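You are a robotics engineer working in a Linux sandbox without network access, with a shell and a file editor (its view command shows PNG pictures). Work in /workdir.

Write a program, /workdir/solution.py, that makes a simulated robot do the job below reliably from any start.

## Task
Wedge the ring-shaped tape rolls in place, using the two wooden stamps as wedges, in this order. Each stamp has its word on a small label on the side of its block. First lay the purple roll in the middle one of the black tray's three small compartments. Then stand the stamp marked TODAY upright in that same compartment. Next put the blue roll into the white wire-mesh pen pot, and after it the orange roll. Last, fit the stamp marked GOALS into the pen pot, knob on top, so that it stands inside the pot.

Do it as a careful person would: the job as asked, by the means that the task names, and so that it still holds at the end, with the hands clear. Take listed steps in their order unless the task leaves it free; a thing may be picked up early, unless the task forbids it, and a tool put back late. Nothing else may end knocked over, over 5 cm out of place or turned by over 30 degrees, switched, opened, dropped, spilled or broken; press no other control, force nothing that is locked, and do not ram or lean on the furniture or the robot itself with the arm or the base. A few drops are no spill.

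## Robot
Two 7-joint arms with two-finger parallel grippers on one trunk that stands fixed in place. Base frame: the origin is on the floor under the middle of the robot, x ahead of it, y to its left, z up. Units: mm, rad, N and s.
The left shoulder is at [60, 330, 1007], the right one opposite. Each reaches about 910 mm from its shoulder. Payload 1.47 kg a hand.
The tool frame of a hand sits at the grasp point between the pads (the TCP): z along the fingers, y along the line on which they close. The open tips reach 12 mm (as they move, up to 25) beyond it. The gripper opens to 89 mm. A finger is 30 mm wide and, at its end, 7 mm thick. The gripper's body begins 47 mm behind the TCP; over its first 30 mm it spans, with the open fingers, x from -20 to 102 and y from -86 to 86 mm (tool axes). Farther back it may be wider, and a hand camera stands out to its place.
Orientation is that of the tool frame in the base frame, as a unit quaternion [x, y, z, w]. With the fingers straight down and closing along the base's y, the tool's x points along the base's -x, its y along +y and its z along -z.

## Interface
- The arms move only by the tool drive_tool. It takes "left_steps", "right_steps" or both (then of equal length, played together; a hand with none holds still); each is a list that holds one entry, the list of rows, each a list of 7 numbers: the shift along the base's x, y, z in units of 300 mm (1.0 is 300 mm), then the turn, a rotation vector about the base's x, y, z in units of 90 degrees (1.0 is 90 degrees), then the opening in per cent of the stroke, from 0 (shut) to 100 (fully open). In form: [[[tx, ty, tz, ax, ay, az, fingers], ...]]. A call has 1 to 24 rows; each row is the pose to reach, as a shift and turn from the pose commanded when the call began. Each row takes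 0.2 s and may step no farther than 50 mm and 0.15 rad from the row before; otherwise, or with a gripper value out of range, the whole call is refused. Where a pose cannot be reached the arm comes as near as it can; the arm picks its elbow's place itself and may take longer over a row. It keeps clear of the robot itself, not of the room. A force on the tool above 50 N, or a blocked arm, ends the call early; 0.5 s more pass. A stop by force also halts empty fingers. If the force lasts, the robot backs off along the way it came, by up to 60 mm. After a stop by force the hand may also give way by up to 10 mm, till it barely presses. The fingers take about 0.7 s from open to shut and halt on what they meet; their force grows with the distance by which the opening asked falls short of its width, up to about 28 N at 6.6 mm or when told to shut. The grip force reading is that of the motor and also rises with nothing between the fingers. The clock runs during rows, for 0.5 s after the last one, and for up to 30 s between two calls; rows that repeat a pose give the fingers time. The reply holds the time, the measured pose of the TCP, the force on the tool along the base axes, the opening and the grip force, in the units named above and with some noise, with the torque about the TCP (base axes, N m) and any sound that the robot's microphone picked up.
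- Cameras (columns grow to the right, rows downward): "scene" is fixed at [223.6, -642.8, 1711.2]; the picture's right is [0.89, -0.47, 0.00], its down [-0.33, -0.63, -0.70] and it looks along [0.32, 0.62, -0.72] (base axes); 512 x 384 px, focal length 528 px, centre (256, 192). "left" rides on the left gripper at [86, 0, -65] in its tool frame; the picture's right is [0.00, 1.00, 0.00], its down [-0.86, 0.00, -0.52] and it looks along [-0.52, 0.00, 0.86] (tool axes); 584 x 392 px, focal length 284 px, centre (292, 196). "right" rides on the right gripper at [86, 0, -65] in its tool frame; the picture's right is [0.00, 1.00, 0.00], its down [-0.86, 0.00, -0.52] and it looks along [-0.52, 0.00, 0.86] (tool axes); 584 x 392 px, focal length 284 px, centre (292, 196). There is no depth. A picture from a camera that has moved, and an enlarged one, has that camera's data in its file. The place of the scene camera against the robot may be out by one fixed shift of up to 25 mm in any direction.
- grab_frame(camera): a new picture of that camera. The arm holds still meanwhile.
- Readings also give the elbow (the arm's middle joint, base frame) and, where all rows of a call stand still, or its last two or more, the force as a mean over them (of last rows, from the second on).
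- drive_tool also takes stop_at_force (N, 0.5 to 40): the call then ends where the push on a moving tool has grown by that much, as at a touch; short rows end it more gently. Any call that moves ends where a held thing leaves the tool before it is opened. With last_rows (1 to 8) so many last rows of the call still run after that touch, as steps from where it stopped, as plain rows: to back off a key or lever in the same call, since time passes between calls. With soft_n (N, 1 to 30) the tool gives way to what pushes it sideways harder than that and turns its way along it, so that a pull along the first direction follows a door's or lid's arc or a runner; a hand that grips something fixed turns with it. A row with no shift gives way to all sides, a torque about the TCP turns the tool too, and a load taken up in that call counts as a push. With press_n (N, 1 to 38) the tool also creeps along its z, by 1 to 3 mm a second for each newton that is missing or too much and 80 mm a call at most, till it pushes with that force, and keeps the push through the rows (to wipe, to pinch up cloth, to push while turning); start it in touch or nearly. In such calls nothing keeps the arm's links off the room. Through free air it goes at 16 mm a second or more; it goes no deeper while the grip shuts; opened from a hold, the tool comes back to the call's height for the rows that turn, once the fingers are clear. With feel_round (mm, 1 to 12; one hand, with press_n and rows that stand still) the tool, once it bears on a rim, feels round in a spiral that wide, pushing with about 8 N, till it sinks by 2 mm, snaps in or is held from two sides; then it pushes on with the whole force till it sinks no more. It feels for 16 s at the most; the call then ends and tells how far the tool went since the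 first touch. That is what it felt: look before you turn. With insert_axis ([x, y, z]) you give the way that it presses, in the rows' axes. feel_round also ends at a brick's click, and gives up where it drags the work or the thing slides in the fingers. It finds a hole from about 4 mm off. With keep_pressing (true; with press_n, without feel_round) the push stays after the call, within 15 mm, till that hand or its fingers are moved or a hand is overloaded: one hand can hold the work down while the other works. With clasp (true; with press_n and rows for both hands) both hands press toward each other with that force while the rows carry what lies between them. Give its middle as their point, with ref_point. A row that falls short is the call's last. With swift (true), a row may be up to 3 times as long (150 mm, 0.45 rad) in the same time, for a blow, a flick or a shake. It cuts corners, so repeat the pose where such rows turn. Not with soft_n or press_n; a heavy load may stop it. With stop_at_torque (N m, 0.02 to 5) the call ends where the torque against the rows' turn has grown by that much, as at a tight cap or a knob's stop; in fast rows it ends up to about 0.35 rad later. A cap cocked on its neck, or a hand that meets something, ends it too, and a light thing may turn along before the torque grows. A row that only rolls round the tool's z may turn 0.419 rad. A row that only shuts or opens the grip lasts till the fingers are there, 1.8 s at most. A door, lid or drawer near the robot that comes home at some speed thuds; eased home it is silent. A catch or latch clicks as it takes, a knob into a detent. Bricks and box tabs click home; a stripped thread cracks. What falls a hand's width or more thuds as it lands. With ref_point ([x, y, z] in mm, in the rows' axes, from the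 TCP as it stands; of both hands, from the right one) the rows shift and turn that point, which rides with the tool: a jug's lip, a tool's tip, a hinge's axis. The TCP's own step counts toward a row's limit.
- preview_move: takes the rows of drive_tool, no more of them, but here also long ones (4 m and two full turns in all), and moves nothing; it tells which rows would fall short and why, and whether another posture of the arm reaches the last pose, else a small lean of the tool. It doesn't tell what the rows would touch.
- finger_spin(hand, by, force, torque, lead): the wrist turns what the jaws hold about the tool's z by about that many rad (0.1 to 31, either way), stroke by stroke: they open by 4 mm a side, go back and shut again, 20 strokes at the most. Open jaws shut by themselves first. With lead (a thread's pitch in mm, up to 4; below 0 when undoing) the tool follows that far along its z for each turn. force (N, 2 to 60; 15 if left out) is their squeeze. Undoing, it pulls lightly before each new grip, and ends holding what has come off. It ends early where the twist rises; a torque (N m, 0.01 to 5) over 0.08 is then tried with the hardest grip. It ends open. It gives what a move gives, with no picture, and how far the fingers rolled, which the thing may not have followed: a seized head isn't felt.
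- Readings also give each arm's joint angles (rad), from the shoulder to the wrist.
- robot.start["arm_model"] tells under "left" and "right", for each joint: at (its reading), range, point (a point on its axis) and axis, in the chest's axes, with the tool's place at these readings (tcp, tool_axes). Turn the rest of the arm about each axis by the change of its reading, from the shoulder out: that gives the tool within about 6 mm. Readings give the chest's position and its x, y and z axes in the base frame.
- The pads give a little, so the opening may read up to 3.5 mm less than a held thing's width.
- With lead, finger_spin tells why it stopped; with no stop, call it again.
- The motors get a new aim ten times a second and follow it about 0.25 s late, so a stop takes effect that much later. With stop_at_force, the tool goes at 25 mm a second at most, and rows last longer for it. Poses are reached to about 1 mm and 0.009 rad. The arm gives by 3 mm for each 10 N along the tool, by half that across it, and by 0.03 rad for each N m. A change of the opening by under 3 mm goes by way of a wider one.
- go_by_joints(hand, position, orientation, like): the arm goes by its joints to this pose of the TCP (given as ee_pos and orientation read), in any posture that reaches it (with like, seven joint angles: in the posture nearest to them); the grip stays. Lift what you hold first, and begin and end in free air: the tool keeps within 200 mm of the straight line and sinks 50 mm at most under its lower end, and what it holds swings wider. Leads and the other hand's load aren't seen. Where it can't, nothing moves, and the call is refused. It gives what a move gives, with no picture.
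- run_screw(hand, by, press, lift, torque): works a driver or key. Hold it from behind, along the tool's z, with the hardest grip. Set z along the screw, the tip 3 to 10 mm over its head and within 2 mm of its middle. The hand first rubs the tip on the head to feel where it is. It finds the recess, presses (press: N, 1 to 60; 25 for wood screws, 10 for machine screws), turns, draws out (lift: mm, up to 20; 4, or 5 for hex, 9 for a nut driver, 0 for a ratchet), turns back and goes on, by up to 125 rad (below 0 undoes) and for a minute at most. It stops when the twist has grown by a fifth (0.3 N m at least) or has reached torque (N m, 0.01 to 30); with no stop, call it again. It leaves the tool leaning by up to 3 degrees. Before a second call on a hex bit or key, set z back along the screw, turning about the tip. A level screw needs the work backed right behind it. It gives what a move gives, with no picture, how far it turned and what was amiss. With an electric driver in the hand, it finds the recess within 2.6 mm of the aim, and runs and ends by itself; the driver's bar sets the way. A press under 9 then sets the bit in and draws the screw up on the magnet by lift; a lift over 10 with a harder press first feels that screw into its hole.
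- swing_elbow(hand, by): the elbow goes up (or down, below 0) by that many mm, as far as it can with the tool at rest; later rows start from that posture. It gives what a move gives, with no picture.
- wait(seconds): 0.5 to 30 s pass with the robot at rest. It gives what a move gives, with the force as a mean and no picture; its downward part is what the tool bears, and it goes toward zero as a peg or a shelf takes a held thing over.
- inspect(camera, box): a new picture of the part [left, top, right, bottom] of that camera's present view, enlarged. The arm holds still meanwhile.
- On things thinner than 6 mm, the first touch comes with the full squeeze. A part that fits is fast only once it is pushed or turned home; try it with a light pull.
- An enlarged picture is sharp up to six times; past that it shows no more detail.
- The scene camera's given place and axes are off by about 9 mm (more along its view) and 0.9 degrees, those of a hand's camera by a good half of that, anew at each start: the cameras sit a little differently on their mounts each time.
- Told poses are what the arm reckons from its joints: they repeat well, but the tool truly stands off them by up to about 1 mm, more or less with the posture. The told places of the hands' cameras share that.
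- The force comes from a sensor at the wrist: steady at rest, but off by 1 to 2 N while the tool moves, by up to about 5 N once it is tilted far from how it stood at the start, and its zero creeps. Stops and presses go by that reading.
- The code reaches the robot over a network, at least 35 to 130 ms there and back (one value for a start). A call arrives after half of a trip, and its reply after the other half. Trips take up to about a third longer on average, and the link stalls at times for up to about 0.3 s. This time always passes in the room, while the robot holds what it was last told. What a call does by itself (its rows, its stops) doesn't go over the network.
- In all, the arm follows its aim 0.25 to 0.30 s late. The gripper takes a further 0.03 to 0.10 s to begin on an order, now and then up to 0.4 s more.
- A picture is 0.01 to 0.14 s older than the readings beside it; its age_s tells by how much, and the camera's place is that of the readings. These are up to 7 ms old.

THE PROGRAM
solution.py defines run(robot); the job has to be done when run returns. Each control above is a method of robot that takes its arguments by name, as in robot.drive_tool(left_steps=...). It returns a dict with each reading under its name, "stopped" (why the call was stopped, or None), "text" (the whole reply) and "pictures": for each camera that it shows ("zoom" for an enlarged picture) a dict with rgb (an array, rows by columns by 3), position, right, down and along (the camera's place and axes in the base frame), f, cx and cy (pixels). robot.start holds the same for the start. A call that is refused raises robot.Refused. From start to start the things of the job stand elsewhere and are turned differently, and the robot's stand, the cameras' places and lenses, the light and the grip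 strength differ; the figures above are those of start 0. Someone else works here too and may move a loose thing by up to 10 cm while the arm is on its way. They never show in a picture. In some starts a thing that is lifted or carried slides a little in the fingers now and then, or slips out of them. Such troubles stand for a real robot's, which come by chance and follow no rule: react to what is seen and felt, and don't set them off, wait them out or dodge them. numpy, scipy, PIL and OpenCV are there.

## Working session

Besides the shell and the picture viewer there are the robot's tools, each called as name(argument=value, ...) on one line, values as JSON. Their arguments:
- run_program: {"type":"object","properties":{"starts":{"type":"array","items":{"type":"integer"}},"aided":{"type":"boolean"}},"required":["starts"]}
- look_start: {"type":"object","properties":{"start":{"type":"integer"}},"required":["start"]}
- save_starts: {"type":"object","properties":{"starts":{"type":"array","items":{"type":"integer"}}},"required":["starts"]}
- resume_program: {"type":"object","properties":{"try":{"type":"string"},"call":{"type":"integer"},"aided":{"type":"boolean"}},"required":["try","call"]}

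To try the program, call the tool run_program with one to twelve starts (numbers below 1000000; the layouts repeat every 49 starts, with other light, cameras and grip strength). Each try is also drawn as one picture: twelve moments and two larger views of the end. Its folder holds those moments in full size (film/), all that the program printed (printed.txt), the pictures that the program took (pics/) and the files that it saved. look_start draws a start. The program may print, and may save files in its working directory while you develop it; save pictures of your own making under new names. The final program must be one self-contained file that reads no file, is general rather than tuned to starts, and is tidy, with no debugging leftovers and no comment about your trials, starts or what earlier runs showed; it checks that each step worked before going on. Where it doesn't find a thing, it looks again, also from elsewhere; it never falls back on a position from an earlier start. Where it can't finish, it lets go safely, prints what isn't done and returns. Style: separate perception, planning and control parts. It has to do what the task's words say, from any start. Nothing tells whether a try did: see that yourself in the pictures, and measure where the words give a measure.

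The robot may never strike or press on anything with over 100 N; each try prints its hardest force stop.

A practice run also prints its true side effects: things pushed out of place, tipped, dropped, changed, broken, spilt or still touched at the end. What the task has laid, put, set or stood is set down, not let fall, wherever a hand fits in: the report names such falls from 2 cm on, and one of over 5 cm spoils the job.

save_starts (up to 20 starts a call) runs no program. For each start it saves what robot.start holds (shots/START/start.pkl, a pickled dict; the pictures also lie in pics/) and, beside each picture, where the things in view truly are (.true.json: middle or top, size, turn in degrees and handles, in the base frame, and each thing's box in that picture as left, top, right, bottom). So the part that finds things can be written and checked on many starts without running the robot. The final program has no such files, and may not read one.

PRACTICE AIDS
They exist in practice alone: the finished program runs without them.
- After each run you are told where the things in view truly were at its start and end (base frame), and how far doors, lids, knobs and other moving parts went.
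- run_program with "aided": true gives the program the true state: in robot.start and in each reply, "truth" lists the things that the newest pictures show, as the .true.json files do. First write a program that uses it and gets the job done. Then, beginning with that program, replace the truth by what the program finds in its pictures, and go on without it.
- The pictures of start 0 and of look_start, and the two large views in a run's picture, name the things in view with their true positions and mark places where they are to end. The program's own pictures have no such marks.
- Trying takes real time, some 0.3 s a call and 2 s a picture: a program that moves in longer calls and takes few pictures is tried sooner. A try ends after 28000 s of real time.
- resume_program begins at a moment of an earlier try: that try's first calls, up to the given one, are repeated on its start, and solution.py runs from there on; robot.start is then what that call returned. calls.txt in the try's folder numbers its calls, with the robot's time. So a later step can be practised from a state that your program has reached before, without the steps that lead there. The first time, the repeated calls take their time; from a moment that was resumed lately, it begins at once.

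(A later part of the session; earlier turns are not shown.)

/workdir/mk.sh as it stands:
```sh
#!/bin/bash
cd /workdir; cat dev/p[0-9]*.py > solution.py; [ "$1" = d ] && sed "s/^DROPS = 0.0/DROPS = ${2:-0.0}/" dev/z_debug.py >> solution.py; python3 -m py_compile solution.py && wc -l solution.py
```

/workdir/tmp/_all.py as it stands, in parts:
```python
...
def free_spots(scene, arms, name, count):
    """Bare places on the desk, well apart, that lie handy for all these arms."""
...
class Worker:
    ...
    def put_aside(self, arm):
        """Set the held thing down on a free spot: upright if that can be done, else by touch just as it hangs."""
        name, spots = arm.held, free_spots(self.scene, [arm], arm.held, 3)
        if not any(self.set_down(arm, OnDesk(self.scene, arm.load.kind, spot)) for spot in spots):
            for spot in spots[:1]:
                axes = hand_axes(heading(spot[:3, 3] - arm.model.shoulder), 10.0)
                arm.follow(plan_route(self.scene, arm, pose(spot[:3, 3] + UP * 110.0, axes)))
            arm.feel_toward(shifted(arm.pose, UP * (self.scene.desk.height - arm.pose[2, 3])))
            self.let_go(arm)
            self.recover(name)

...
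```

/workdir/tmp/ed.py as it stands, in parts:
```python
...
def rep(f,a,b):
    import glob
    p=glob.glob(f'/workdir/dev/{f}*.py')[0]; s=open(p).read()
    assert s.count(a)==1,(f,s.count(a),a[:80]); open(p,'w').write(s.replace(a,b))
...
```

```bash
cd /workdir && cat dev/p3_fit.py dev/p4_find.py
```

```text
# ======================================================================================
# Perception: fitting models to the edges in pictures
# ======================================================================================

EDGE_STRENGTH = 0.035                                # relative change of colour per pixel that counts as an edge

# How far a pose may stray from its first guess: shift in mm, then turn in rad.
STANDING = np.array([30.0, 30.0, 0.01, 1e-4, 1e-4, 0.5])
LOOSE = np.array([30.0, 30.0, 3.0, 0.08, 0.08, 0.5])
TUMBLED = np.array([30.0, 30.0, 30.0, 0.5, 0.5, 0.5])
UNMOVED = np.array([0.25, 0.25, 0.01, 1e-4, 1e-4, 0.004])
GRIPPED = np.array([1.0, 0.3, 2.0, 0.01, 0.03, 0.02])    # along the pads, across them, and upward
MOUNT_SPREAD = np.array([4.0, 4.0, 7.0, 0.01, 0.01, 0.01])


class EdgeSearch:
    """The strength of a picture's edges along short lines across a model's edges."""

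    STEP = 0.5

    def __init__(self, view, shape, frame, reach):
        rows = shape.edges(apply(inverse(frame), view.eye))
        points, tangents = apply(frame, rows[:, :3]), rows[:, 3:6] @ frame[:3, :3].T
        pixels = view.project(points)
        along = unit(view.project(points + tangents) - pixels)
        across = along[:, ::-1] * [-1.0, 1.0]
        if isinstance(shape, Fingers):
            keep = ((pixels > 4) & (pixels < view.size - 5)).all(1)
        else:
            keep = view.unblocked(pixels + 2 * across) & view.unblocked(pixels - 2 * across)
        self.sector = np.round(np.arctan2(rows[keep, 4], rows[keep, 3]) / (np.pi / 4)).astype(int) % 4
        self.points, pixels, along, across = points[keep], pixels[keep], along[keep], across[keep]
        local = (self.points - view.eye) @ view.axes
        slope = np.column_stack([across, -np.sum(across * local[:, :2], 1) / local[:, 2]])
        self.gradient = (slope * view.focal / local[:, 2:]) @ view.axes.T      # pixels per mm
        self.reach = np.clip(reach * np.linalg.norm(self.gradient, axis=1), 1.5, 30.0)
        count = int((self.reach.max(initial=0.0) + 1.0) / self.STEP)
        self.offsets = np.arange(-count, count + 1) * self.STEP
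        self.strength, self.certainty = self.measure(view, pixels, along, across, rows[keep, 6])

    def measure(self, view, pixels, along, across, cues):
        offsets = np.arange(-(len(self.offsets) // 2) - 4, len(self.offsets) // 2 + 5) * self.STEP
        lines = pixels[:, None] + offsets[:, None] * across[:, None]
        strips = np.stack([view.sample(view.colour, lines + side * along[:, None]) for side in (-1.2, 0.0, 1.2)])
        strips = (strips / np.maximum(strips.mean((0, 2), keepdims=True), 12.0)) @ CHANNELS.T
        colours, askew = strips.mean(0), np.linalg.norm(strips[2] - strips[0], axis=2)[:, 4:-4] / 2.4
        step = (colours[:, 5:-3] - colours[:, 3:-5]) / (2 * self.STEP)
        any_step = np.linalg.norm(step, axis=2)
        line = (colours[:, 4:-4, 0] - (colours[:, 8:, 0] + colours[:, :-8, 0]) / 2) / 2
        warmer = step[..., 1] + step[..., 2]
        by_cue = np.stack([any_step, line, step[..., 0], np.where(warmer > 0, np.minimum(any_step, 2 * warmer), 0.0)])
        inside = ((lines[:, 4:-4] > 2) & (lines[:, 4:-4] < view.size - 3)).all(-1)
        strength = np.maximum(by_cue[cues.astype(int), np.arange(len(cues))], 0.0) * inside
        return strength, strength ** 2 / (strength ** 2 + (2 * askew) ** 2 + EDGE_STRENGTH ** 2)

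    def nearest_edges(self):
        """For each point, the offset in pixels of the edge that suits it best, and a weight of 0 to 1."""
        before, middle, after = self.strength[:, :-2], self.strength[:, 1:-1], self.strength[:, 2:]
        offsets = self.offsets[1:-1]
        peaks = (middle >= before) & (middle > after) & (np.abs(offsets) <= self.reach[:, None])
        certainty = peaks * self.certainty[:, 1:-1]
        merit = certainty * middle / (middle + 3 * EDGE_STRENGTH) * np.exp(-(offsets / self.reach[:, None]) ** 2)
        best = np.arange(len(merit)), merit.argmax(1) if merit.size else np.zeros(0, int)
        bend = np.maximum(2 * middle[best] - before[best] - after[best], 1e-9)
        offset = offsets[best[1]] + self.STEP * np.clip((after[best] - before[best]) / (2 * bend), -0.5, 0.5)
        return offset, certainty[best]

    def equations(self, pivot):
        """Weighted rows and right sides for a small motion of the model about the pivot."""
        offset, weight = self.nearest_edges()
        weight = np.sqrt(weight / (1 + (offset / (0.4 * self.reach)) ** 2))
        rows = np.hstack([self.gradient, np.cross(self.points - pivot, self.gradient)])
        return rows * weight[:, None], offset * weight


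def moved(frame, twist):
    return pose(frame[:3, 3] + twist[:3], turn(twist[3:]) @ frame[:3, :3])


def twist_between(first, second):
    return np.r_[second[:3, 3] - first[:3, 3], turn_between(first, second)]


def edge_support(shape, frame, views):
    """How well the pictures bear out a model's edges in all their directions, from 0 to 1."""
    found, count = np.zeros(4), np.zeros(4)
    for view in views:
        search = EdgeSearch(view, shape, frame, 1.5)
        offset, certainty = search.nearest_edges()
        found += np.bincount(search.sector, certainty * np.exp(-(offset / (0.7 * search.reach)) ** 4), 4)
        count += np.bincount(search.sector, minlength=4)
    if count.sum() < 20:
        return 0.0
    return float(np.exp(np.average(np.log((found + 0.5) / (count + 2.0)), weights=np.sqrt(count))))


def fit_pose(shape, guess, views, spread=STANDING, axes=np.eye(3), reaches=(5.0, 4.0, 3.0, 2.0, 1.5, 1.0, 1.0)):
    """The pose near the guess at which the model's edges lie on those of the pictures."""
    to_middle, stiffness = pose(shape.middle), np.kron(np.eye(2), axes.T) / spread[:, None]
    middle = guess @ to_middle
    for reach in reaches:
        rows, sides = [stiffness], [stiffness @ twist_between(middle, guess @ to_middle)]
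        for view in views:
            row, side = EdgeSearch(view, shape, middle @ inverse(to_middle), reach).equations(middle[:3, 3])
            rows.append(row)
            sides.append(side)
        middle = moved(middle, np.linalg.lstsq(np.vstack(rows), np.concatenate(sides), rcond=None)[0])
    return middle @ inverse(to_middle)


def calibrate(views, things, reaches):
    """Fit the cameras' mounts and the poses of things that stand on the desk together, in place.

    The fingers serve as gauges.  All things share one height.
    """
    cameras = list(dict.fromkeys(view.camera for view in views))
    guesses, first = [thing.pose for thing in things], 6 * len(cameras)
    spread = np.concatenate([MOUNT_SPREAD] * len(cameras) + [STANDING] * len(things) + [[20.0]])
    for reach in reaches:
        strayed = ([twist_between(camera.mount, np.eye(4)) for camera in cameras]
                   + [twist_between(thing.pose, guess) * [1, 1, 0, 1, 1, 1] for thing, guess in zip(things, guesses)])
        normal, side = np.diag(1 / spread ** 2), np.concatenate(strayed + [[0.0]]) / spread ** 2
        for view in views:
            at = 6 * cameras.index(view.camera)
            for k, (shape, frame) in enumerate([(thing.shape, thing.pose) for thing in things]
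                                               + [(Fingers(view.opening), view.tool)]):
                search = EdgeSearch(view, shape, frame, reach)
                own, offsets = search.equations(frame[:3, 3])
                rows = np.zeros((len(offsets), len(spread)))
                rows[:, at:at + 6] = -search.equations(view.eye)[0] @ np.kron(np.eye(2), view.told[:3, :3])
                if k < len(things):
                    rows[:, first + 6 * k:first + 6 * k + 6], rows[:, -1] = own, own[:, 2]
                normal += rows.T @ rows
                side += rows.T @ offsets
        step = np.linalg.solve(normal, side)
        twists = step[:-1].reshape(-1, 6)
        for camera, twist in zip(cameras, twists):
            camera.mount = moved(camera.mount, twist)
        for thing, twist in zip(things, twists[len(cameras):]):
            thing.pose = shifted(moved(thing.pose, twist), UP * step[-1])
        for view in views:
            view.align()


def calibrate_on_fingers(views):
    """A first measure of one camera's mount from the fingers alone, begun anew until their outline fits."""
    camera, tries = views[0].camera, []

    def remount(mount):
        camera.mount = mount
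        for view in views:
            view.align()

    for shift in sorted(itertools.product((0.0, -8.0, 8.0), (0.0, -8.0, 8.0), (0.0, -13.0, 13.0)), key=np.count_nonzero):
        remount(pose(shift))
        calibrate(views, [], (12, 12, 9, 7, 5, 4, 3, 2, 1.5, 1, 1))
        tries.append((np.mean([edge_support(Fingers(view.opening), view.tool, [view]) for view in views]), camera.mount))
        if tries[-1][0] > 0.76:
            break
    remount(max(tries, key=lambda entry: entry[0])[1])


# ======================================================================================
# Perception: finding the things
# ======================================================================================

# Ranges of the hue in degrees and of the saturation, against a neutral grey.
COLOURS = {"purple": ((-103, -35), (0.1, 2.0)), "blue": ((-160, -103), (0.07, 2.0)), "orange": ((10, 66), (0.13, 2.0)),
           "stamp": ((45, 105), (0.2, 2.0)), "rubber": ((-8, 26), (0.5, 2.0)), "desk": ((20, 50), (0.2, 0.6)),
           "pot": ((-180, 180), (0.0, 0.25)), "tray": ((-180, 180), (0.0, 0.4))}
HINT, SEEN, PLAIN, CERTAIN = 0.15, 0.38, 0.55, 0.7   # degrees of edge support


def edge_directions(views, grid, level):
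    """Edge normals on a level plane, averaged over the views, as cosine and sine of twice their angle."""
    total, count = np.zeros(grid.shape + (2,), np.float32), np.zeros(grid.shape, np.float32)
    points = grid.points(level)
    for view in views:
        pixels = view.project(points)
        known = cv2.erode(view.unblocked(pixels).astype(np.uint8), np.ones((3, 3), np.uint8))
        left, top, width, height = cv2.boundingRect(known)
        if width:
            part = np.s_[top:top + height, left:left + width]
            tints = view.tints(pixels[part])
            x, y = (cv2.Sobel(tints, cv2.CV_32F, *order, scale=0.125) for order in ((0, 1), (1, 0)))
            xx, yy, xy = (np.einsum("ijk,ijk->ij", a, b) for a, b in ((x, x), (y, y), (x, y)))
            total[part] += np.dstack([xx - yy, 2 * xy]) * (known[part] / (xx + yy + 2 * EDGE_STRENGTH ** 2))[..., None]
            count += known
    return cv2.GaussianBlur(total / np.maximum(count, 1.0)[..., None], (0, 0), 0.8)


def pattern_matches(shape, views, area, floor):
    """The places and yaws on a level floor that best match a shape's pattern of edges, as (score, pose)."""
    grid, pattern = Grid(*area, 2.0), shape.pattern
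    half = int(np.linalg.norm(pattern[:, :2], axis=1).max() / grid.cell) + 2
    padded = Grid(grid.low - half * grid.cell, grid.place(np.add(grid.shape, half - 1.5)), grid.cell)
    directions = edge_directions(views, padded, floor + pattern[:, 2].mean())
    best, best_yaw = np.full(grid.shape, -1.0, np.float32), np.zeros(grid.shape)
    for yaw in shape.yaws:
        points, tangents = pattern[:, :3] @ yawed(yaw).T, pattern[:, 3:6] @ yawed(yaw).T
        angles = 2 * np.arctan2(tangents[:, 0], -tangents[:, 1])
        template = np.zeros((2 * half + 1, 2 * half + 1, 2), np.float32)
        np.add.at(template, tuple(np.round(points[:, :2] / grid.cell + half).astype(int).T),
                  np.stack([np.cos(angles), np.sin(angles)], 1) / len(points))
        score = cv2.matchTemplate(directions, template, cv2.TM_CCORR)
        best_yaw[score > best] = yaw
        best = np.maximum(best, score)
    peaks = np.argwhere((best > 0.1) & (best == ndimage.maximum_filter(best, 12)))
    peaks = peaks[np.argsort(-best[tuple(peaks.T)])[:150]]
    return [(best[tuple(peak)], pose((*grid.place(peak), floor), yawed(best_yaw[tuple(peak)]))) for peak in peaks]


def tint_of(thing, views):
    """The median tint of a thing, or None if the views do not tell it."""
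    points, samples = apply(thing.pose, thing.shape.swatch), []
    for view in views:
        pixels = view.project(points)
        samples.extend(view.tints(pixels)[view.unblocked(pixels) & (view.sample(view.glare, pixels) == 0)])
    return np.median(samples, 0) if len(samples) >= 8 else None


def is_colour(kind, tints):
    hues, saturations = COLOURS[kind]
    hue, saturation = np.degrees(np.arctan2(tints[..., 2], tints[..., 1])), np.hypot(tints[..., 1], tints[..., 2])
    return (hues[0] <= hue) & (hue <= hues[1]) & (saturations[0] <= saturation) & (saturation <= saturations[1])


def has_its_colour(thing, views):
    tint = tint_of(thing, views)
    return tint is None or bool(is_colour(thing.kind, tint))


def refit(thing, views, spread=STANDING):
    """The thing as the views show it near its present pose, and how surely they do."""
    views = [view for view in views if view.sees(apply(thing.pose, thing.shape.swatch)).any()]
    fitted = Thing(thing.kind, fit_pose(thing.shape, thing.pose, views, spread))
    return fitted, edge_support(fitted.shape, fitted.pose, views) * has_its_colour(fitted, views)


def surest(found):
    """The things of these (merit, thing) pairs in the order of merit, each one only once."""
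    things = []
    for _, thing in sorted(found, key=lambda entry: -entry[0]):
        if all(np.linalg.norm(thing.middle - other.middle) > 28.0 for other in things):
            things.append(thing)
    return things


def find_standing(kind, views, area, floor, allowed=lambda thing: True, least=SEEN):
    """The things of one kind that stand upright on a level floor within a rectangle."""
    shape, found = SHAPES[kind], []
    guesses = ((score, Thing(kind, frame)) for score, frame in pattern_matches(shape, views, area, floor))
    likely = ((score, guess) for score, guess in guesses if allowed(guess) and has_its_colour(guess, views))
    for score, guess in itertools.islice(likely, 6):
        thing, support = refit(guess, views)
        if support >= least and allowed(thing):
            found.append((support * np.sqrt(score), thing))
    return surest(found)


def likeness_picture(kind, view):
    """For each pixel, how far it has one kind's colours and stands out from its surroundings and from the wood."""
    tints = view.all_tints()
    around = cv2.medianBlur(np.clip(view.colour - 12.0, 0, 255).astype(np.uint8), 121) + 12.0
    contrast, wood = tints + view.camera.cast - np.log(around) @ CHANNELS.T, tints[is_colour("desk", tints)]
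    standing_out = np.linalg.norm(contrast, axis=2)
    if kind in ("purple", "blue"):
        standing_out = 1.6 * np.hypot(tints[..., 1], tints[..., 2])
    elif kind == "orange" and len(wood) > 20000:
        against_desk = np.maximum(tints - np.median(wood, 0), [0.0, -np.inf, -np.inf]) * [0.8, 1.5, 1.5]
        standing_out = np.minimum(standing_out, np.linalg.norm(against_desk, axis=2))
< truncated lines 274-369 >
...changes += itertools.product((0, 4), (0,), wrapped(np.arange(0.4, 5.9, 0.11), 2 * np.pi))
    for drop, aside, swing in sorted(changes, key=lambda change: np.linalg.norm(np.multiply(change, (1, 1, 60)))):
        guess = moved(thing.pose @ to_middle, np.r_[ahead * aside - UP * drop, closing * swing]) @ inverse(to_middle)
        frame = fit_pose(thing.shape, guess, [view], GRIPPED, axes, (3.0, 2.5, 2.0, 1.5, 1.0, 1.0))
        best = max(best, rated(frame), key=lambda entry: entry[0])
        if best[0] >= 0.62 or best[2] >= 0.75:
            break
    return best[1:]


# ======================================================================================
# Perception: the stamps' labels
# ======================================================================================

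WORDS = ("TODAY", "GOALS")
LABEL_PIXEL = 0.25


def word_picture(word):
    """A word as it is printed on a label: narrow bold capitals, 19 mm by 6.5 mm."""
    paper = np.zeros((120, 400), np.uint8)
    cv2.putText(paper, word, (20, 95), cv2.FONT_HERSHEY_SIMPLEX, 3.0, 255, 13, cv2.LINE_AA)
    left, top, width, height = cv2.boundingRect(paper)
    size = round(19.0 / LABEL_PIXEL), round(6.5 / LABEL_PIXEL)
    ink = cv2.resize(paper[top:top + height, left:left + width], size, interpolation=cv2.INTER_AREA)
    return -cv2.GaussianBlur(np.pad(ink, 3).astype(np.float32), (0, 0), 1.0)


def label_frame(stamp, side):
    """The middle of one long side of a stamp's block: x to the reader's right, y into the wood, z up."""
    return stamp.pose @ pose(rotation=yawed(90.0 + 90.0 * side)) @ pose((0.0, -Stamp.HALF[1], 9.5))


def label_picture(view, frame):
    x, z = np.meshgrid(np.arange(-14.0, 14.0, LABEL_PIXEL), np.arange(7.5, -7.5, -LABEL_PIXEL))
    return view.sample(view.colour, view.project(apply(frame, np.dstack([x, 0 * x, z])))).mean(2)


def read_label(view, frame):
    """The word on a side of a stamp, or None if it shows none clearly."""
    picture = label_picture(view, frame)
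    scores = [cv2.matchTemplate(picture, word_picture(word), cv2.TM_CCOEFF_NORMED).max() for word in WORDS]
    return WORDS[int(np.argmax(scores))] if max(scores) > 0.5 and np.ptp(scores) > 0.08 else None


# ======================================================================================
# Perception: the desk and the scene
# ======================================================================================

class Desk:
    """The desk's outline, and a height map of the other things on it.

    The map is what remains of the space above the desk once every line of sight to bare desk is carved out.
    """

    CELL, LEVELS, MARGINS = 5.0, np.arange(1.0, 260.0, 8.0), (0.0, 5.0, 10.0, 20.0, 30.0, 45.0)

    def __init__(self, views, height):
        self.grid, self.height, self.widened = Grid(*DESK_AREA, self.CELL), height, []
        self.hues = self.commonest_hues(views)
        seen = self.sightings(views, [self.verdicts(view, ()) for view in views], self.grid.points(height))
        patches = ndimage.label(ndimage.binary_opening((seen < 0).sum(0) > 0.4 * (seen != 0).sum(0), iterations=5))[0]
        sizes = np.bincount(patches.ravel(), weights=patches.ravel() > 0)
        cells = np.argwhere((sizes >= 0.12 * sizes.max())[patches])
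        top = np.zeros(self.grid.shape, np.uint8)
        cv2.fillConvexPoly(top, np.round(cv2.boxPoints(cv2.minAreaRect(cells[:, ::-1].astype(np.int32)))).astype(np.int32), 1)
        inside, outside = ndimage.distance_transform_edt(np.pad(top, 1))[1:-1, 1:-1], ndimage.distance_transform_edt(1 - top)
        self.inland = self.CELL * (inside - outside)                 # distance from the edge; negative beyond it

    def commonest_hues(self, views):
        planes = (view.plan_view(self.grid, self.height) for view in views)
        hues = np.vstack([tints[known][:, 1:] for tints, known in planes])
        counts, *edges = np.histogram2d(*hues[np.hypot(*hues.T) > 0.2].T, 100, [(-1, 1)] * 2)
        peak = np.unravel_index(ndimage.gaussian_filter(counts, 1.5).argmax(), counts.shape)
        return np.array([edge[index] + 0.01 for edge, index in zip(edges, peak)])

    def verdicts(self, view, things):
        """For each pixel: -1 for bare desk, 1 for something else, 0 where a finger or a known thing is in the way."""
        hues = view.all_tints()[..., 1:] / (self.hues @ self.hues)
        along, across = hues @ self.hues, hues @ [-self.hues[1], self.hues[0]]
        bare = ((along > 0.45) & (along < 1.8) & (np.abs(across) < 0.05 + 0.13 * along)).astype(np.uint8)
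        blocked, patch = 1 - view.clear, np.ones((5, 5), np.uint8)
        for thing in things:
            blocked |= view.silhouette(thing)
        bare = cv2.morphologyEx(bare, cv2.MORPH_OPEN, patch).astype(np.float32)
        return (1.0 - 2.0 * bare) * (1 - cv2.dilate(blocked, patch))

    @staticmethod
    def sightings(views, verdicts, points):
        return np.array([view.sample(verdict, view.project(points), cv2.INTER_NEAREST)
                         for view, verdict in zip(views, verdicts)])

    def map_clutter(self, views, things):
        verdicts = [self.verdicts(view, things) for view in views]
        heights, standing = np.zeros(self.grid.shape, np.float32), self.inland > 2 * self.CELL
        for level in self.LEVELS:
            seen = self.sightings(views, verdicts, self.grid.points(self.height + level)[standing])
            standing[standing] = (seen >= 0).all(0) & (seen > 0).any(0)
            heights[standing] = level + 4.0
        heights = ndimage.grey_opening(heights, (3, 3))
        heaps, count = ndimage.label(heights)
        for heap in (heaps == number + 1 for number in range(count)):
            # Carving leaves a false peak over a wide flat thing; the height near its border is the truer one.
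            border = heap & ~ndimage.binary_erosion(heap, iterations=2, border_value=1)
            heights[heap] = np.minimum(heights[heap], 1.15 * np.percentile(heights[border], 65))
        self.widened = [cv2.dilate(heights, cv2.getStructuringElement(
            cv2.MORPH_ELLIPSE, (2 * int(margin / self.CELL) + 1,) * 2)) for margin in self.MARGINS]

    def carries(self, point):
        return self.inland[self.grid.index(point)] > -25.0

    def clearance(self, points):
        """Distance of points from the clutter, up to the widest margin; negative inside it."""
        index, above = self.grid.index(points), points[..., 2] - self.height
        gaps = [above - np.where(heights > 0, heights, -1e3)[index] for heights in self.widened]
        wider = [np.hypot(np.maximum(gap, 0.0), margin) for gap, margin in zip(gaps[1:], self.MARGINS)]
        return np.minimum(np.min(gaps[:1] + wider, 0), self.MARGINS[-1])


def prism_distance(prism, points):
    x, y, half_x, half_y, radius, wall, top = prism
    out_x, out_y, above = np.abs(points[..., 0] - x) - half_x, np.abs(points[..., 1] - y) - half_y, points[..., 2] - top
    aside = np.hypot(np.maximum(out_x, 0), np.maximum(out_y, 0)) + np.minimum(np.maximum(out_x, out_y), 0) - radius
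    aside = np.maximum(aside, -aside - wall)
    return np.hypot(np.maximum(aside, 0), np.maximum(above, 0)) + np.minimum(np.maximum(aside, above), 0)


class Scene:
    """What is known of the desk and the things of the job, by name."""

    KINDS = {"tray": "tray", "pot": "pot", "purple": "purple", "blue": "blue", "orange": "orange",
             "TODAY": "stamp", "GOALS": "stamp"}

    def __init__(self):
        self.desk, self.things = None, {}
        self.contents = {"tray": [], "pot": []}
        self.unread = set(WORDS)                     # stamps whose names should be checked by a label
        self.stamps_told_apart = False
        self.setbacks = []                           # tool poses at which something went wrong

    def missing(self):
        return [name for name in self.KINDS if name not in self.things]

    def take_in(self, views):
        """Calibrate the cameras on a survey of the desk, and find the things and the clutter in it."""
        by_camera = [[view for view in views if view.camera is camera] for camera in {view.camera for view in views}]
        for own_views in by_camera:
            calibrate_on_fingers(own_views)
        self.things = {}
        for tray in find_standing("tray", views, DESK_AREA, DESK_HEIGHT, least=HINT)[:1]:
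            calibrate(views, [tray], (6, 4, 3, 2, 2, 1.5, 1, 1))
            if edge_support(tray.shape, tray.pose, views) < SEEN:
                return
            for own_views in by_camera:
                grey = tint_of(tray, own_views)
                if grey is not None:
                    own_views[0].camera.cast[1:] += grey[1:]
            self.things["tray"], self.desk = tray, Desk(views, tray.pose[2, 3])
            for kind in ("pot", "purple", "blue", "orange", "stamp"):
                found = find_standing(kind, views, DESK_AREA, self.desk.height,
                                      lambda thing: self.desk.carries(thing.middle) and views_of(thing, views))
                if kind not in self.contents:
                    hull = ColourHull(kind, views, self.desk, ())
                    found = [thing for thing in found if hull.agreement(thing) > 0.25]
                self.things.update(zip([name for name in self.KINDS if self.KINDS[name] == kind], found))
            calibrate(views, list(self.things.values()), (4, 3, 2, 2, 1.5, 1, 1, 1))
            self.desk.height = tray.pose[2, 3]
            self.desk.map_clutter(views, self.things.values())

    def put(self, name, frame):
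        """Note a thing's new pose; what lies in it has come along."""
        thing = self.things[name]
        motion = frame @ inverse(thing.pose)
        for content in self.contents.get(name, ()):
            self.things[content].pose = motion @ self.things[content].pose
        thing.pose = frame

    def track(self, name, views, spread=STANDING):
        """Bring a thing's pose up to date from these views, also if it was moved a little; tell whether it was seen."""
        thing = self.things[name]
        fitted, support = refit(thing, views, spread)
        if support < PLAIN and tilt(thing.pose) < 10.0:
            for other in find_standing(thing.kind, views, square_around(thing.middle, 120.0), thing.pose[2, 3],
                                       self.is_not_another(name))[:1]:
                other, its_support = refit(other, views, spread)
                if its_support > max(support, 0.3) + 0.15:
                    fitted, support = other, its_support
        if support < SEEN:
            return False
        if name in self.contents and distance(fitted.pose, thing.pose) < 3.0:
            # What a partly hidden container does not show of its place stays as it was known.
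            steady, its_support = refit(thing, views, UNMOVED)
            fitted = steady if its_support > support - 0.08 else fitted
        self.relocate(name, fitted)
        return True

    def search(self, name, views, area):
        """Where a thing that has gone astray may be, in any pose, as (sureness, thing) with the surest first."""
        kind, allowed, found = self.KINDS[name], self.is_not_another(name), []
        hull = None if name in self.contents else ColourHull(kind, views, self.desk, self.twins(name))
        standing = find_standing(kind, views, area, self.desk.height, allowed, HINT)
        for thing in standing[:2] + (find_tumbled(hull, area, allowed)[:3] if hull else []):
            showing = views_of(thing, views)
            sureness = edge_support(thing.shape, thing.pose, showing) * min(len(showing) / 2, 1.0)
            found.append((sureness * (min(hull.agreement(thing) / 0.55, 1.0) if hull else 1.0), self.settled(thing)))
        return sorted(found, key=lambda entry: -entry[0])

    def in_tray(self, points):
        return (np.abs(apply(inverse(self.things["tray"].pose), points)[..., :2]) < Tray.HALF).all(-1)

    def in_pot(self, point):
        pot = self.things.get("pot")
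        return pot is not None and np.linalg.norm(point[:2] - pot.middle[:2]) < Pot.INNER and point[2] < pot.middle[2]

    def settled(self, thing):
        """A thing that nearly rests on the desk or the tray's floor, or is nearly level there, put exactly so."""
        floor = self.desk.height + Tray.FLOOR * (thing.kind != "tray" and self.in_tray(thing.middle))
        frame = min(thing.guises(), key=tilt)
        if tilt(frame) < 4.0 and -8.0 < frame[2, 3] - floor < 2.5:
            return Thing(thing.kind, pose((*frame[:2, 3], floor), yawed(heading(frame[:, 0]))))
        gap = thing.lowest - floor
        return Thing(thing.kind, shifted(frame, -UP * gap * (abs(gap) < 2.5)))

    def relocate(self, name, found):
        if name in WORDS and distance(found.pose, self.things[name].pose) > 20.0:
            self.unread.add(name)
        self.put(name, found.pose)

    def twins(self, name):
        return [thing for other, thing in self.things.items() if other != name and thing.kind == self.KINDS[name]]

    def is_not_another(self, name):
        return lambda thing: (self.desk.carries(thing.middle)
                              and all(np.linalg.norm(thing.middle - twin.middle) > 25.0 for twin in self.twins(name)))

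    def name_stamp(self, name, word):
        if word != name:
            self.things[name], self.things[word] = self.things[word], self.things[name]
        self.unread, self.stamps_told_apart = set(), True

    def skyline(self, ignoring, wary_of):
        """The height to keep to over each cell of the desk; the things to be wary of may have been moved."""
        heights = np.where(self.desk.widened[4] > 0, 1.15 * self.desk.widened[4] + 5.0, 0.0)
        for name, thing in self.things.items():
            corners = np.vstack(thing.solids())
            if name not in ignoring:
                outside = np.ones(heights.shape, np.uint8)
                cv2.fillConvexPoly(outside, cv2.convexHull(np.stack(self.desk.grid.index(corners)[::-1], 1).astype(np.int32)), 0)
                near = ndimage.distance_transform_edt(outside) * Desk.CELL < (115.0 if name in wary_of else 28.0)
                heights[near] = np.maximum(heights[near], corners[:, 2].max() - self.desk.height)
        return self.desk.height + heights

    def clearance(self, points, ignoring=()):
        """Distance of points from the things of the job, up to 60 mm; negative inside them."""
        result = np.full(points.shape[:-1], 60.0, np.float32)
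        for name, thing in self.things.items():
            if name not in ignoring:
                corners = np.vstack(thing.solids())
                near = ((points > corners.min(0) - 60.0) & (points < corners.max(0) + 60.0)).all(-1)
                local = apply(inverse(thing.pose), points[near]).astype(np.float32)
                distances = [prism_distance(prism, local) for prism in thing.shape.prisms]
                result[near] = np.min(distances + [result[near]], 0)
        return result
```

```bash
cd /workdir/tmp && cat > e50.py <<'EOF'
from ed import *
rep('p6','free_spots(self.scene, [arm], arm.held, 3)','free_spots(self.scene, self.arms, arm.held, 3)')
EOF
python3 e50.py && cd .. && cp -r dev /tmp/dev_backup_024 && ./mk.sh d && sed -n 110,215p dev/p4_find.py
```

```text
2319 solution.py
        against_desk = np.maximum(tints - np.median(wood, 0), [0.0, -np.inf, -np.inf]) * [0.8, 1.5, 1.5]
        standing_out = np.minimum(standing_out, np.linalg.norm(against_desk, axis=2))
    likeness = is_colour(kind, tints) * np.clip(standing_out / 0.2 - 0.5, 0.0, 1.0) * (view.colour.min(2) < 245.0)
    likeness = likeness.astype(np.float32)
    if kind == "stamp":
        # The rubber is red, and the label is a bright gap in the wood.
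        likeness = np.maximum(likeness, is_colour("rubber", tints))
        gaps = cv2.morphologyEx(likeness, cv2.MORPH_CLOSE, cv2.getStructuringElement(cv2.MORPH_ELLIPSE, (19, 19)))
        likeness = np.maximum(likeness, gaps * (contrast[..., 0] > 0.2))
    return cv2.GaussianBlur(likeness * view.clear, (0, 0), 1.2)


class ColourHull:
    """How far each point in space looks like one kind of thing in all views."""

    def __init__(self, kind, views, desk, twins):
        self.kind, self.shape, self.floor = kind, SHAPES[kind], desk.height
        backdrop = desk.grid.points(desk.height)[desk.inland > -40.0]
        self.pictures = [(view, likeness_picture(kind, view) * view.outline_mask(backdrop)) for view in views]
        for (view, picture), twin in itertools.product(self.pictures, twins):
            picture[cv2.dilate(view.silhouette(twin), np.ones((5, 5), np.uint8)) > 0] *= 0.4

    def at(self, points):
        total, count = 0.0, 0
        for view, picture in self.pictures:
            pixels = view.project(points)
            total, count = total + view.sample(picture, pixels), count + view.unblocked(pixels)
        return (total / np.maximum(count, 2.5)) ** 2 * (points[..., 2] > self.floor - 1.0)

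    def patches(self, area, count):
        """The middles of the fullest patches over a rectangle; the higher up, the less a patch counts."""
        grid, levels = Grid(*area, 6.0), self.floor + np.arange(3.0, 120.0, 6.0)
        fullness = ndimage.uniform_filter(np.dstack([self.at(grid.points(level)) for level in levels]), 6)
        fullness *= np.exp((self.floor - levels) / 120.0)
        peaks = np.argwhere((fullness > 0.03) & (fullness == ndimage.maximum_filter(fullness, 11)))
        return [np.r_[grid.place(peak[:2]), levels[peak[2]]]
                for peak in peaks[np.argsort(-fullness[tuple(peaks.T)])[:count]]]

    def fillings(self, patch, count):
        """The thing in the poses that fill a patch best: random ones, improved step by step."""
        chance, flesh = np.random.default_rng(0), self.shape.flesh - self.shape.flesh.mean(0)
        places, turns = chance.normal(patch, 12.0, (count, 1, 3)), Rotation.random(count, chance).as_matrix()[:, None]
        for stride in np.geomspace(10.0, 1.5, 12):
            changes = chance.normal(0.0, stride, (count, 24, 6)) * (np.arange(24) > 0)[:, None]
            places = places + changes[..., :3]
            turns = Rotation.from_rotvec(changes[..., 3:].reshape(-1, 3) / 22.0).as_matrix().reshape(count, 24, 3, 3) @ turns
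            scores = self.at(flesh @ turns.swapaxes(2, 3) + places[:, :, None]).mean(2)
            best = np.arange(count)[:, None], scores.argmax(1)[:, None]
            places, turns = places[best], turns[best]
        return [Thing(self.kind, pose(places[k, 0], turns[k, 0]) @ pose(-self.shape.flesh.mean(0)))
                for k in np.argsort(-scores.max(1))]

    def agreement(self, thing):
        """How fully a thing lies in the hull and covers the colour that is seen around it, from 0 to 1."""
        covered, around = 0.0, 1.0
        for view, picture in self.pictures:
            outline = view.silhouette(thing)
            covered += picture[outline > 0].sum()
            around += picture[cv2.dilate(outline, np.ones((25, 25), np.uint8)) > 0].sum()
        return np.sqrt(self.at(apply(thing.pose, self.shape.flesh)).mean()) * covered / around


def views_of(thing, views):
    """The views that show most of a thing."""
    points = apply(thing.pose, np.vstack([thing.shape.swatch, *thing.shape.solids]))
    return [view for view in views if view.sees(points).mean() > 0.6]


def find_tumbled(hull, area, allowed):
    """The things of a hull's kind that lie within a rectangle in any pose, also on or against something else."""
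    found = []
    for patch in hull.patches(area, 3):
        views = [view for view, _ in hull.pictures if view.sees(patch[None])[0]]
        for guess in sorted(filter(allowed, hull.fillings(patch, 120)[:60]), key=hull.agreement)[-12:]:
            thing = Thing(guess.kind, fit_pose(guess.shape, guess.pose, views, TUMBLED))
            if allowed(thing) and thing.lowest > hull.floor - 5.0:
                found.append((edge_support(thing.shape, thing.pose, views) * hull.agreement(thing), thing))
    return surest(found)


def fit_held(thing, view):
    """The pose of a held thing and how sure it is: as it was, unless the picture shows that it has slid or swung."""
    closing, to_middle, tints = view.tool[:3, 1], pose(thing.shape.middle), view.all_tints()
    ahead, wood = unit(np.cross(closing, UP)), is_colour("stamp", tints) | is_colour("rubber", tints) | (view.glare > 0)
    axes = np.stack([ahead, closing, np.cross(ahead, closing)], 1)

    def rated(frame):
        sureness, twist = edge_support(thing.shape, frame, [view]), twist_between(thing.pose @ to_middle, frame @ to_middle)
        if thing.kind == "stamp":
            covered = view.silhouette(Thing(thing.kind, frame)) * view.clear > 0
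            sureness *= min(wood[covered].sum() / (0.68 * covered.sum() + 1.0), 1.0) ** 2
        doubt = 0.06 + 0.004 * np.linalg.norm(twist[:3]) + 0.5 * min(np.linalg.norm(twist[3:]), 0.3)
        return max(sureness, 0.25) if frame is thing.pose else sureness - doubt, frame, sureness

    best = rated(thing.pose)
    changes = list(itertools.product(range(-12, 17, 4), range(-12, 13, 4), (0.0, -0.13, 0.13, -0.3, 0.3)))
    if thing.kind == "stamp":
        changes += itertools.product((0, 4), (0,), wrapped(np.arange(0.4, 5.9, 0.11), 2 * np.pi))
    for drop, aside, swing in sorted(changes, key=lambda change: np.linalg.norm(np.multiply(change, (1, 1, 60)))):
        guess = moved(thing.pose @ to_middle, np.r_[ahead * aside - UP * drop, closing * swing]) @ inverse(to_middle)
        frame = fit_pose(thing.shape, guess, [view], GRIPPED, axes, (3.0, 2.5, 2.0, 1.5, 1.0, 1.0))
        best = max(best, rated(frame), key=lambda entry: entry[0])
        if best[0] >= 0.62 or best[2] >= 0.75:
            break
    return best[1:]
```

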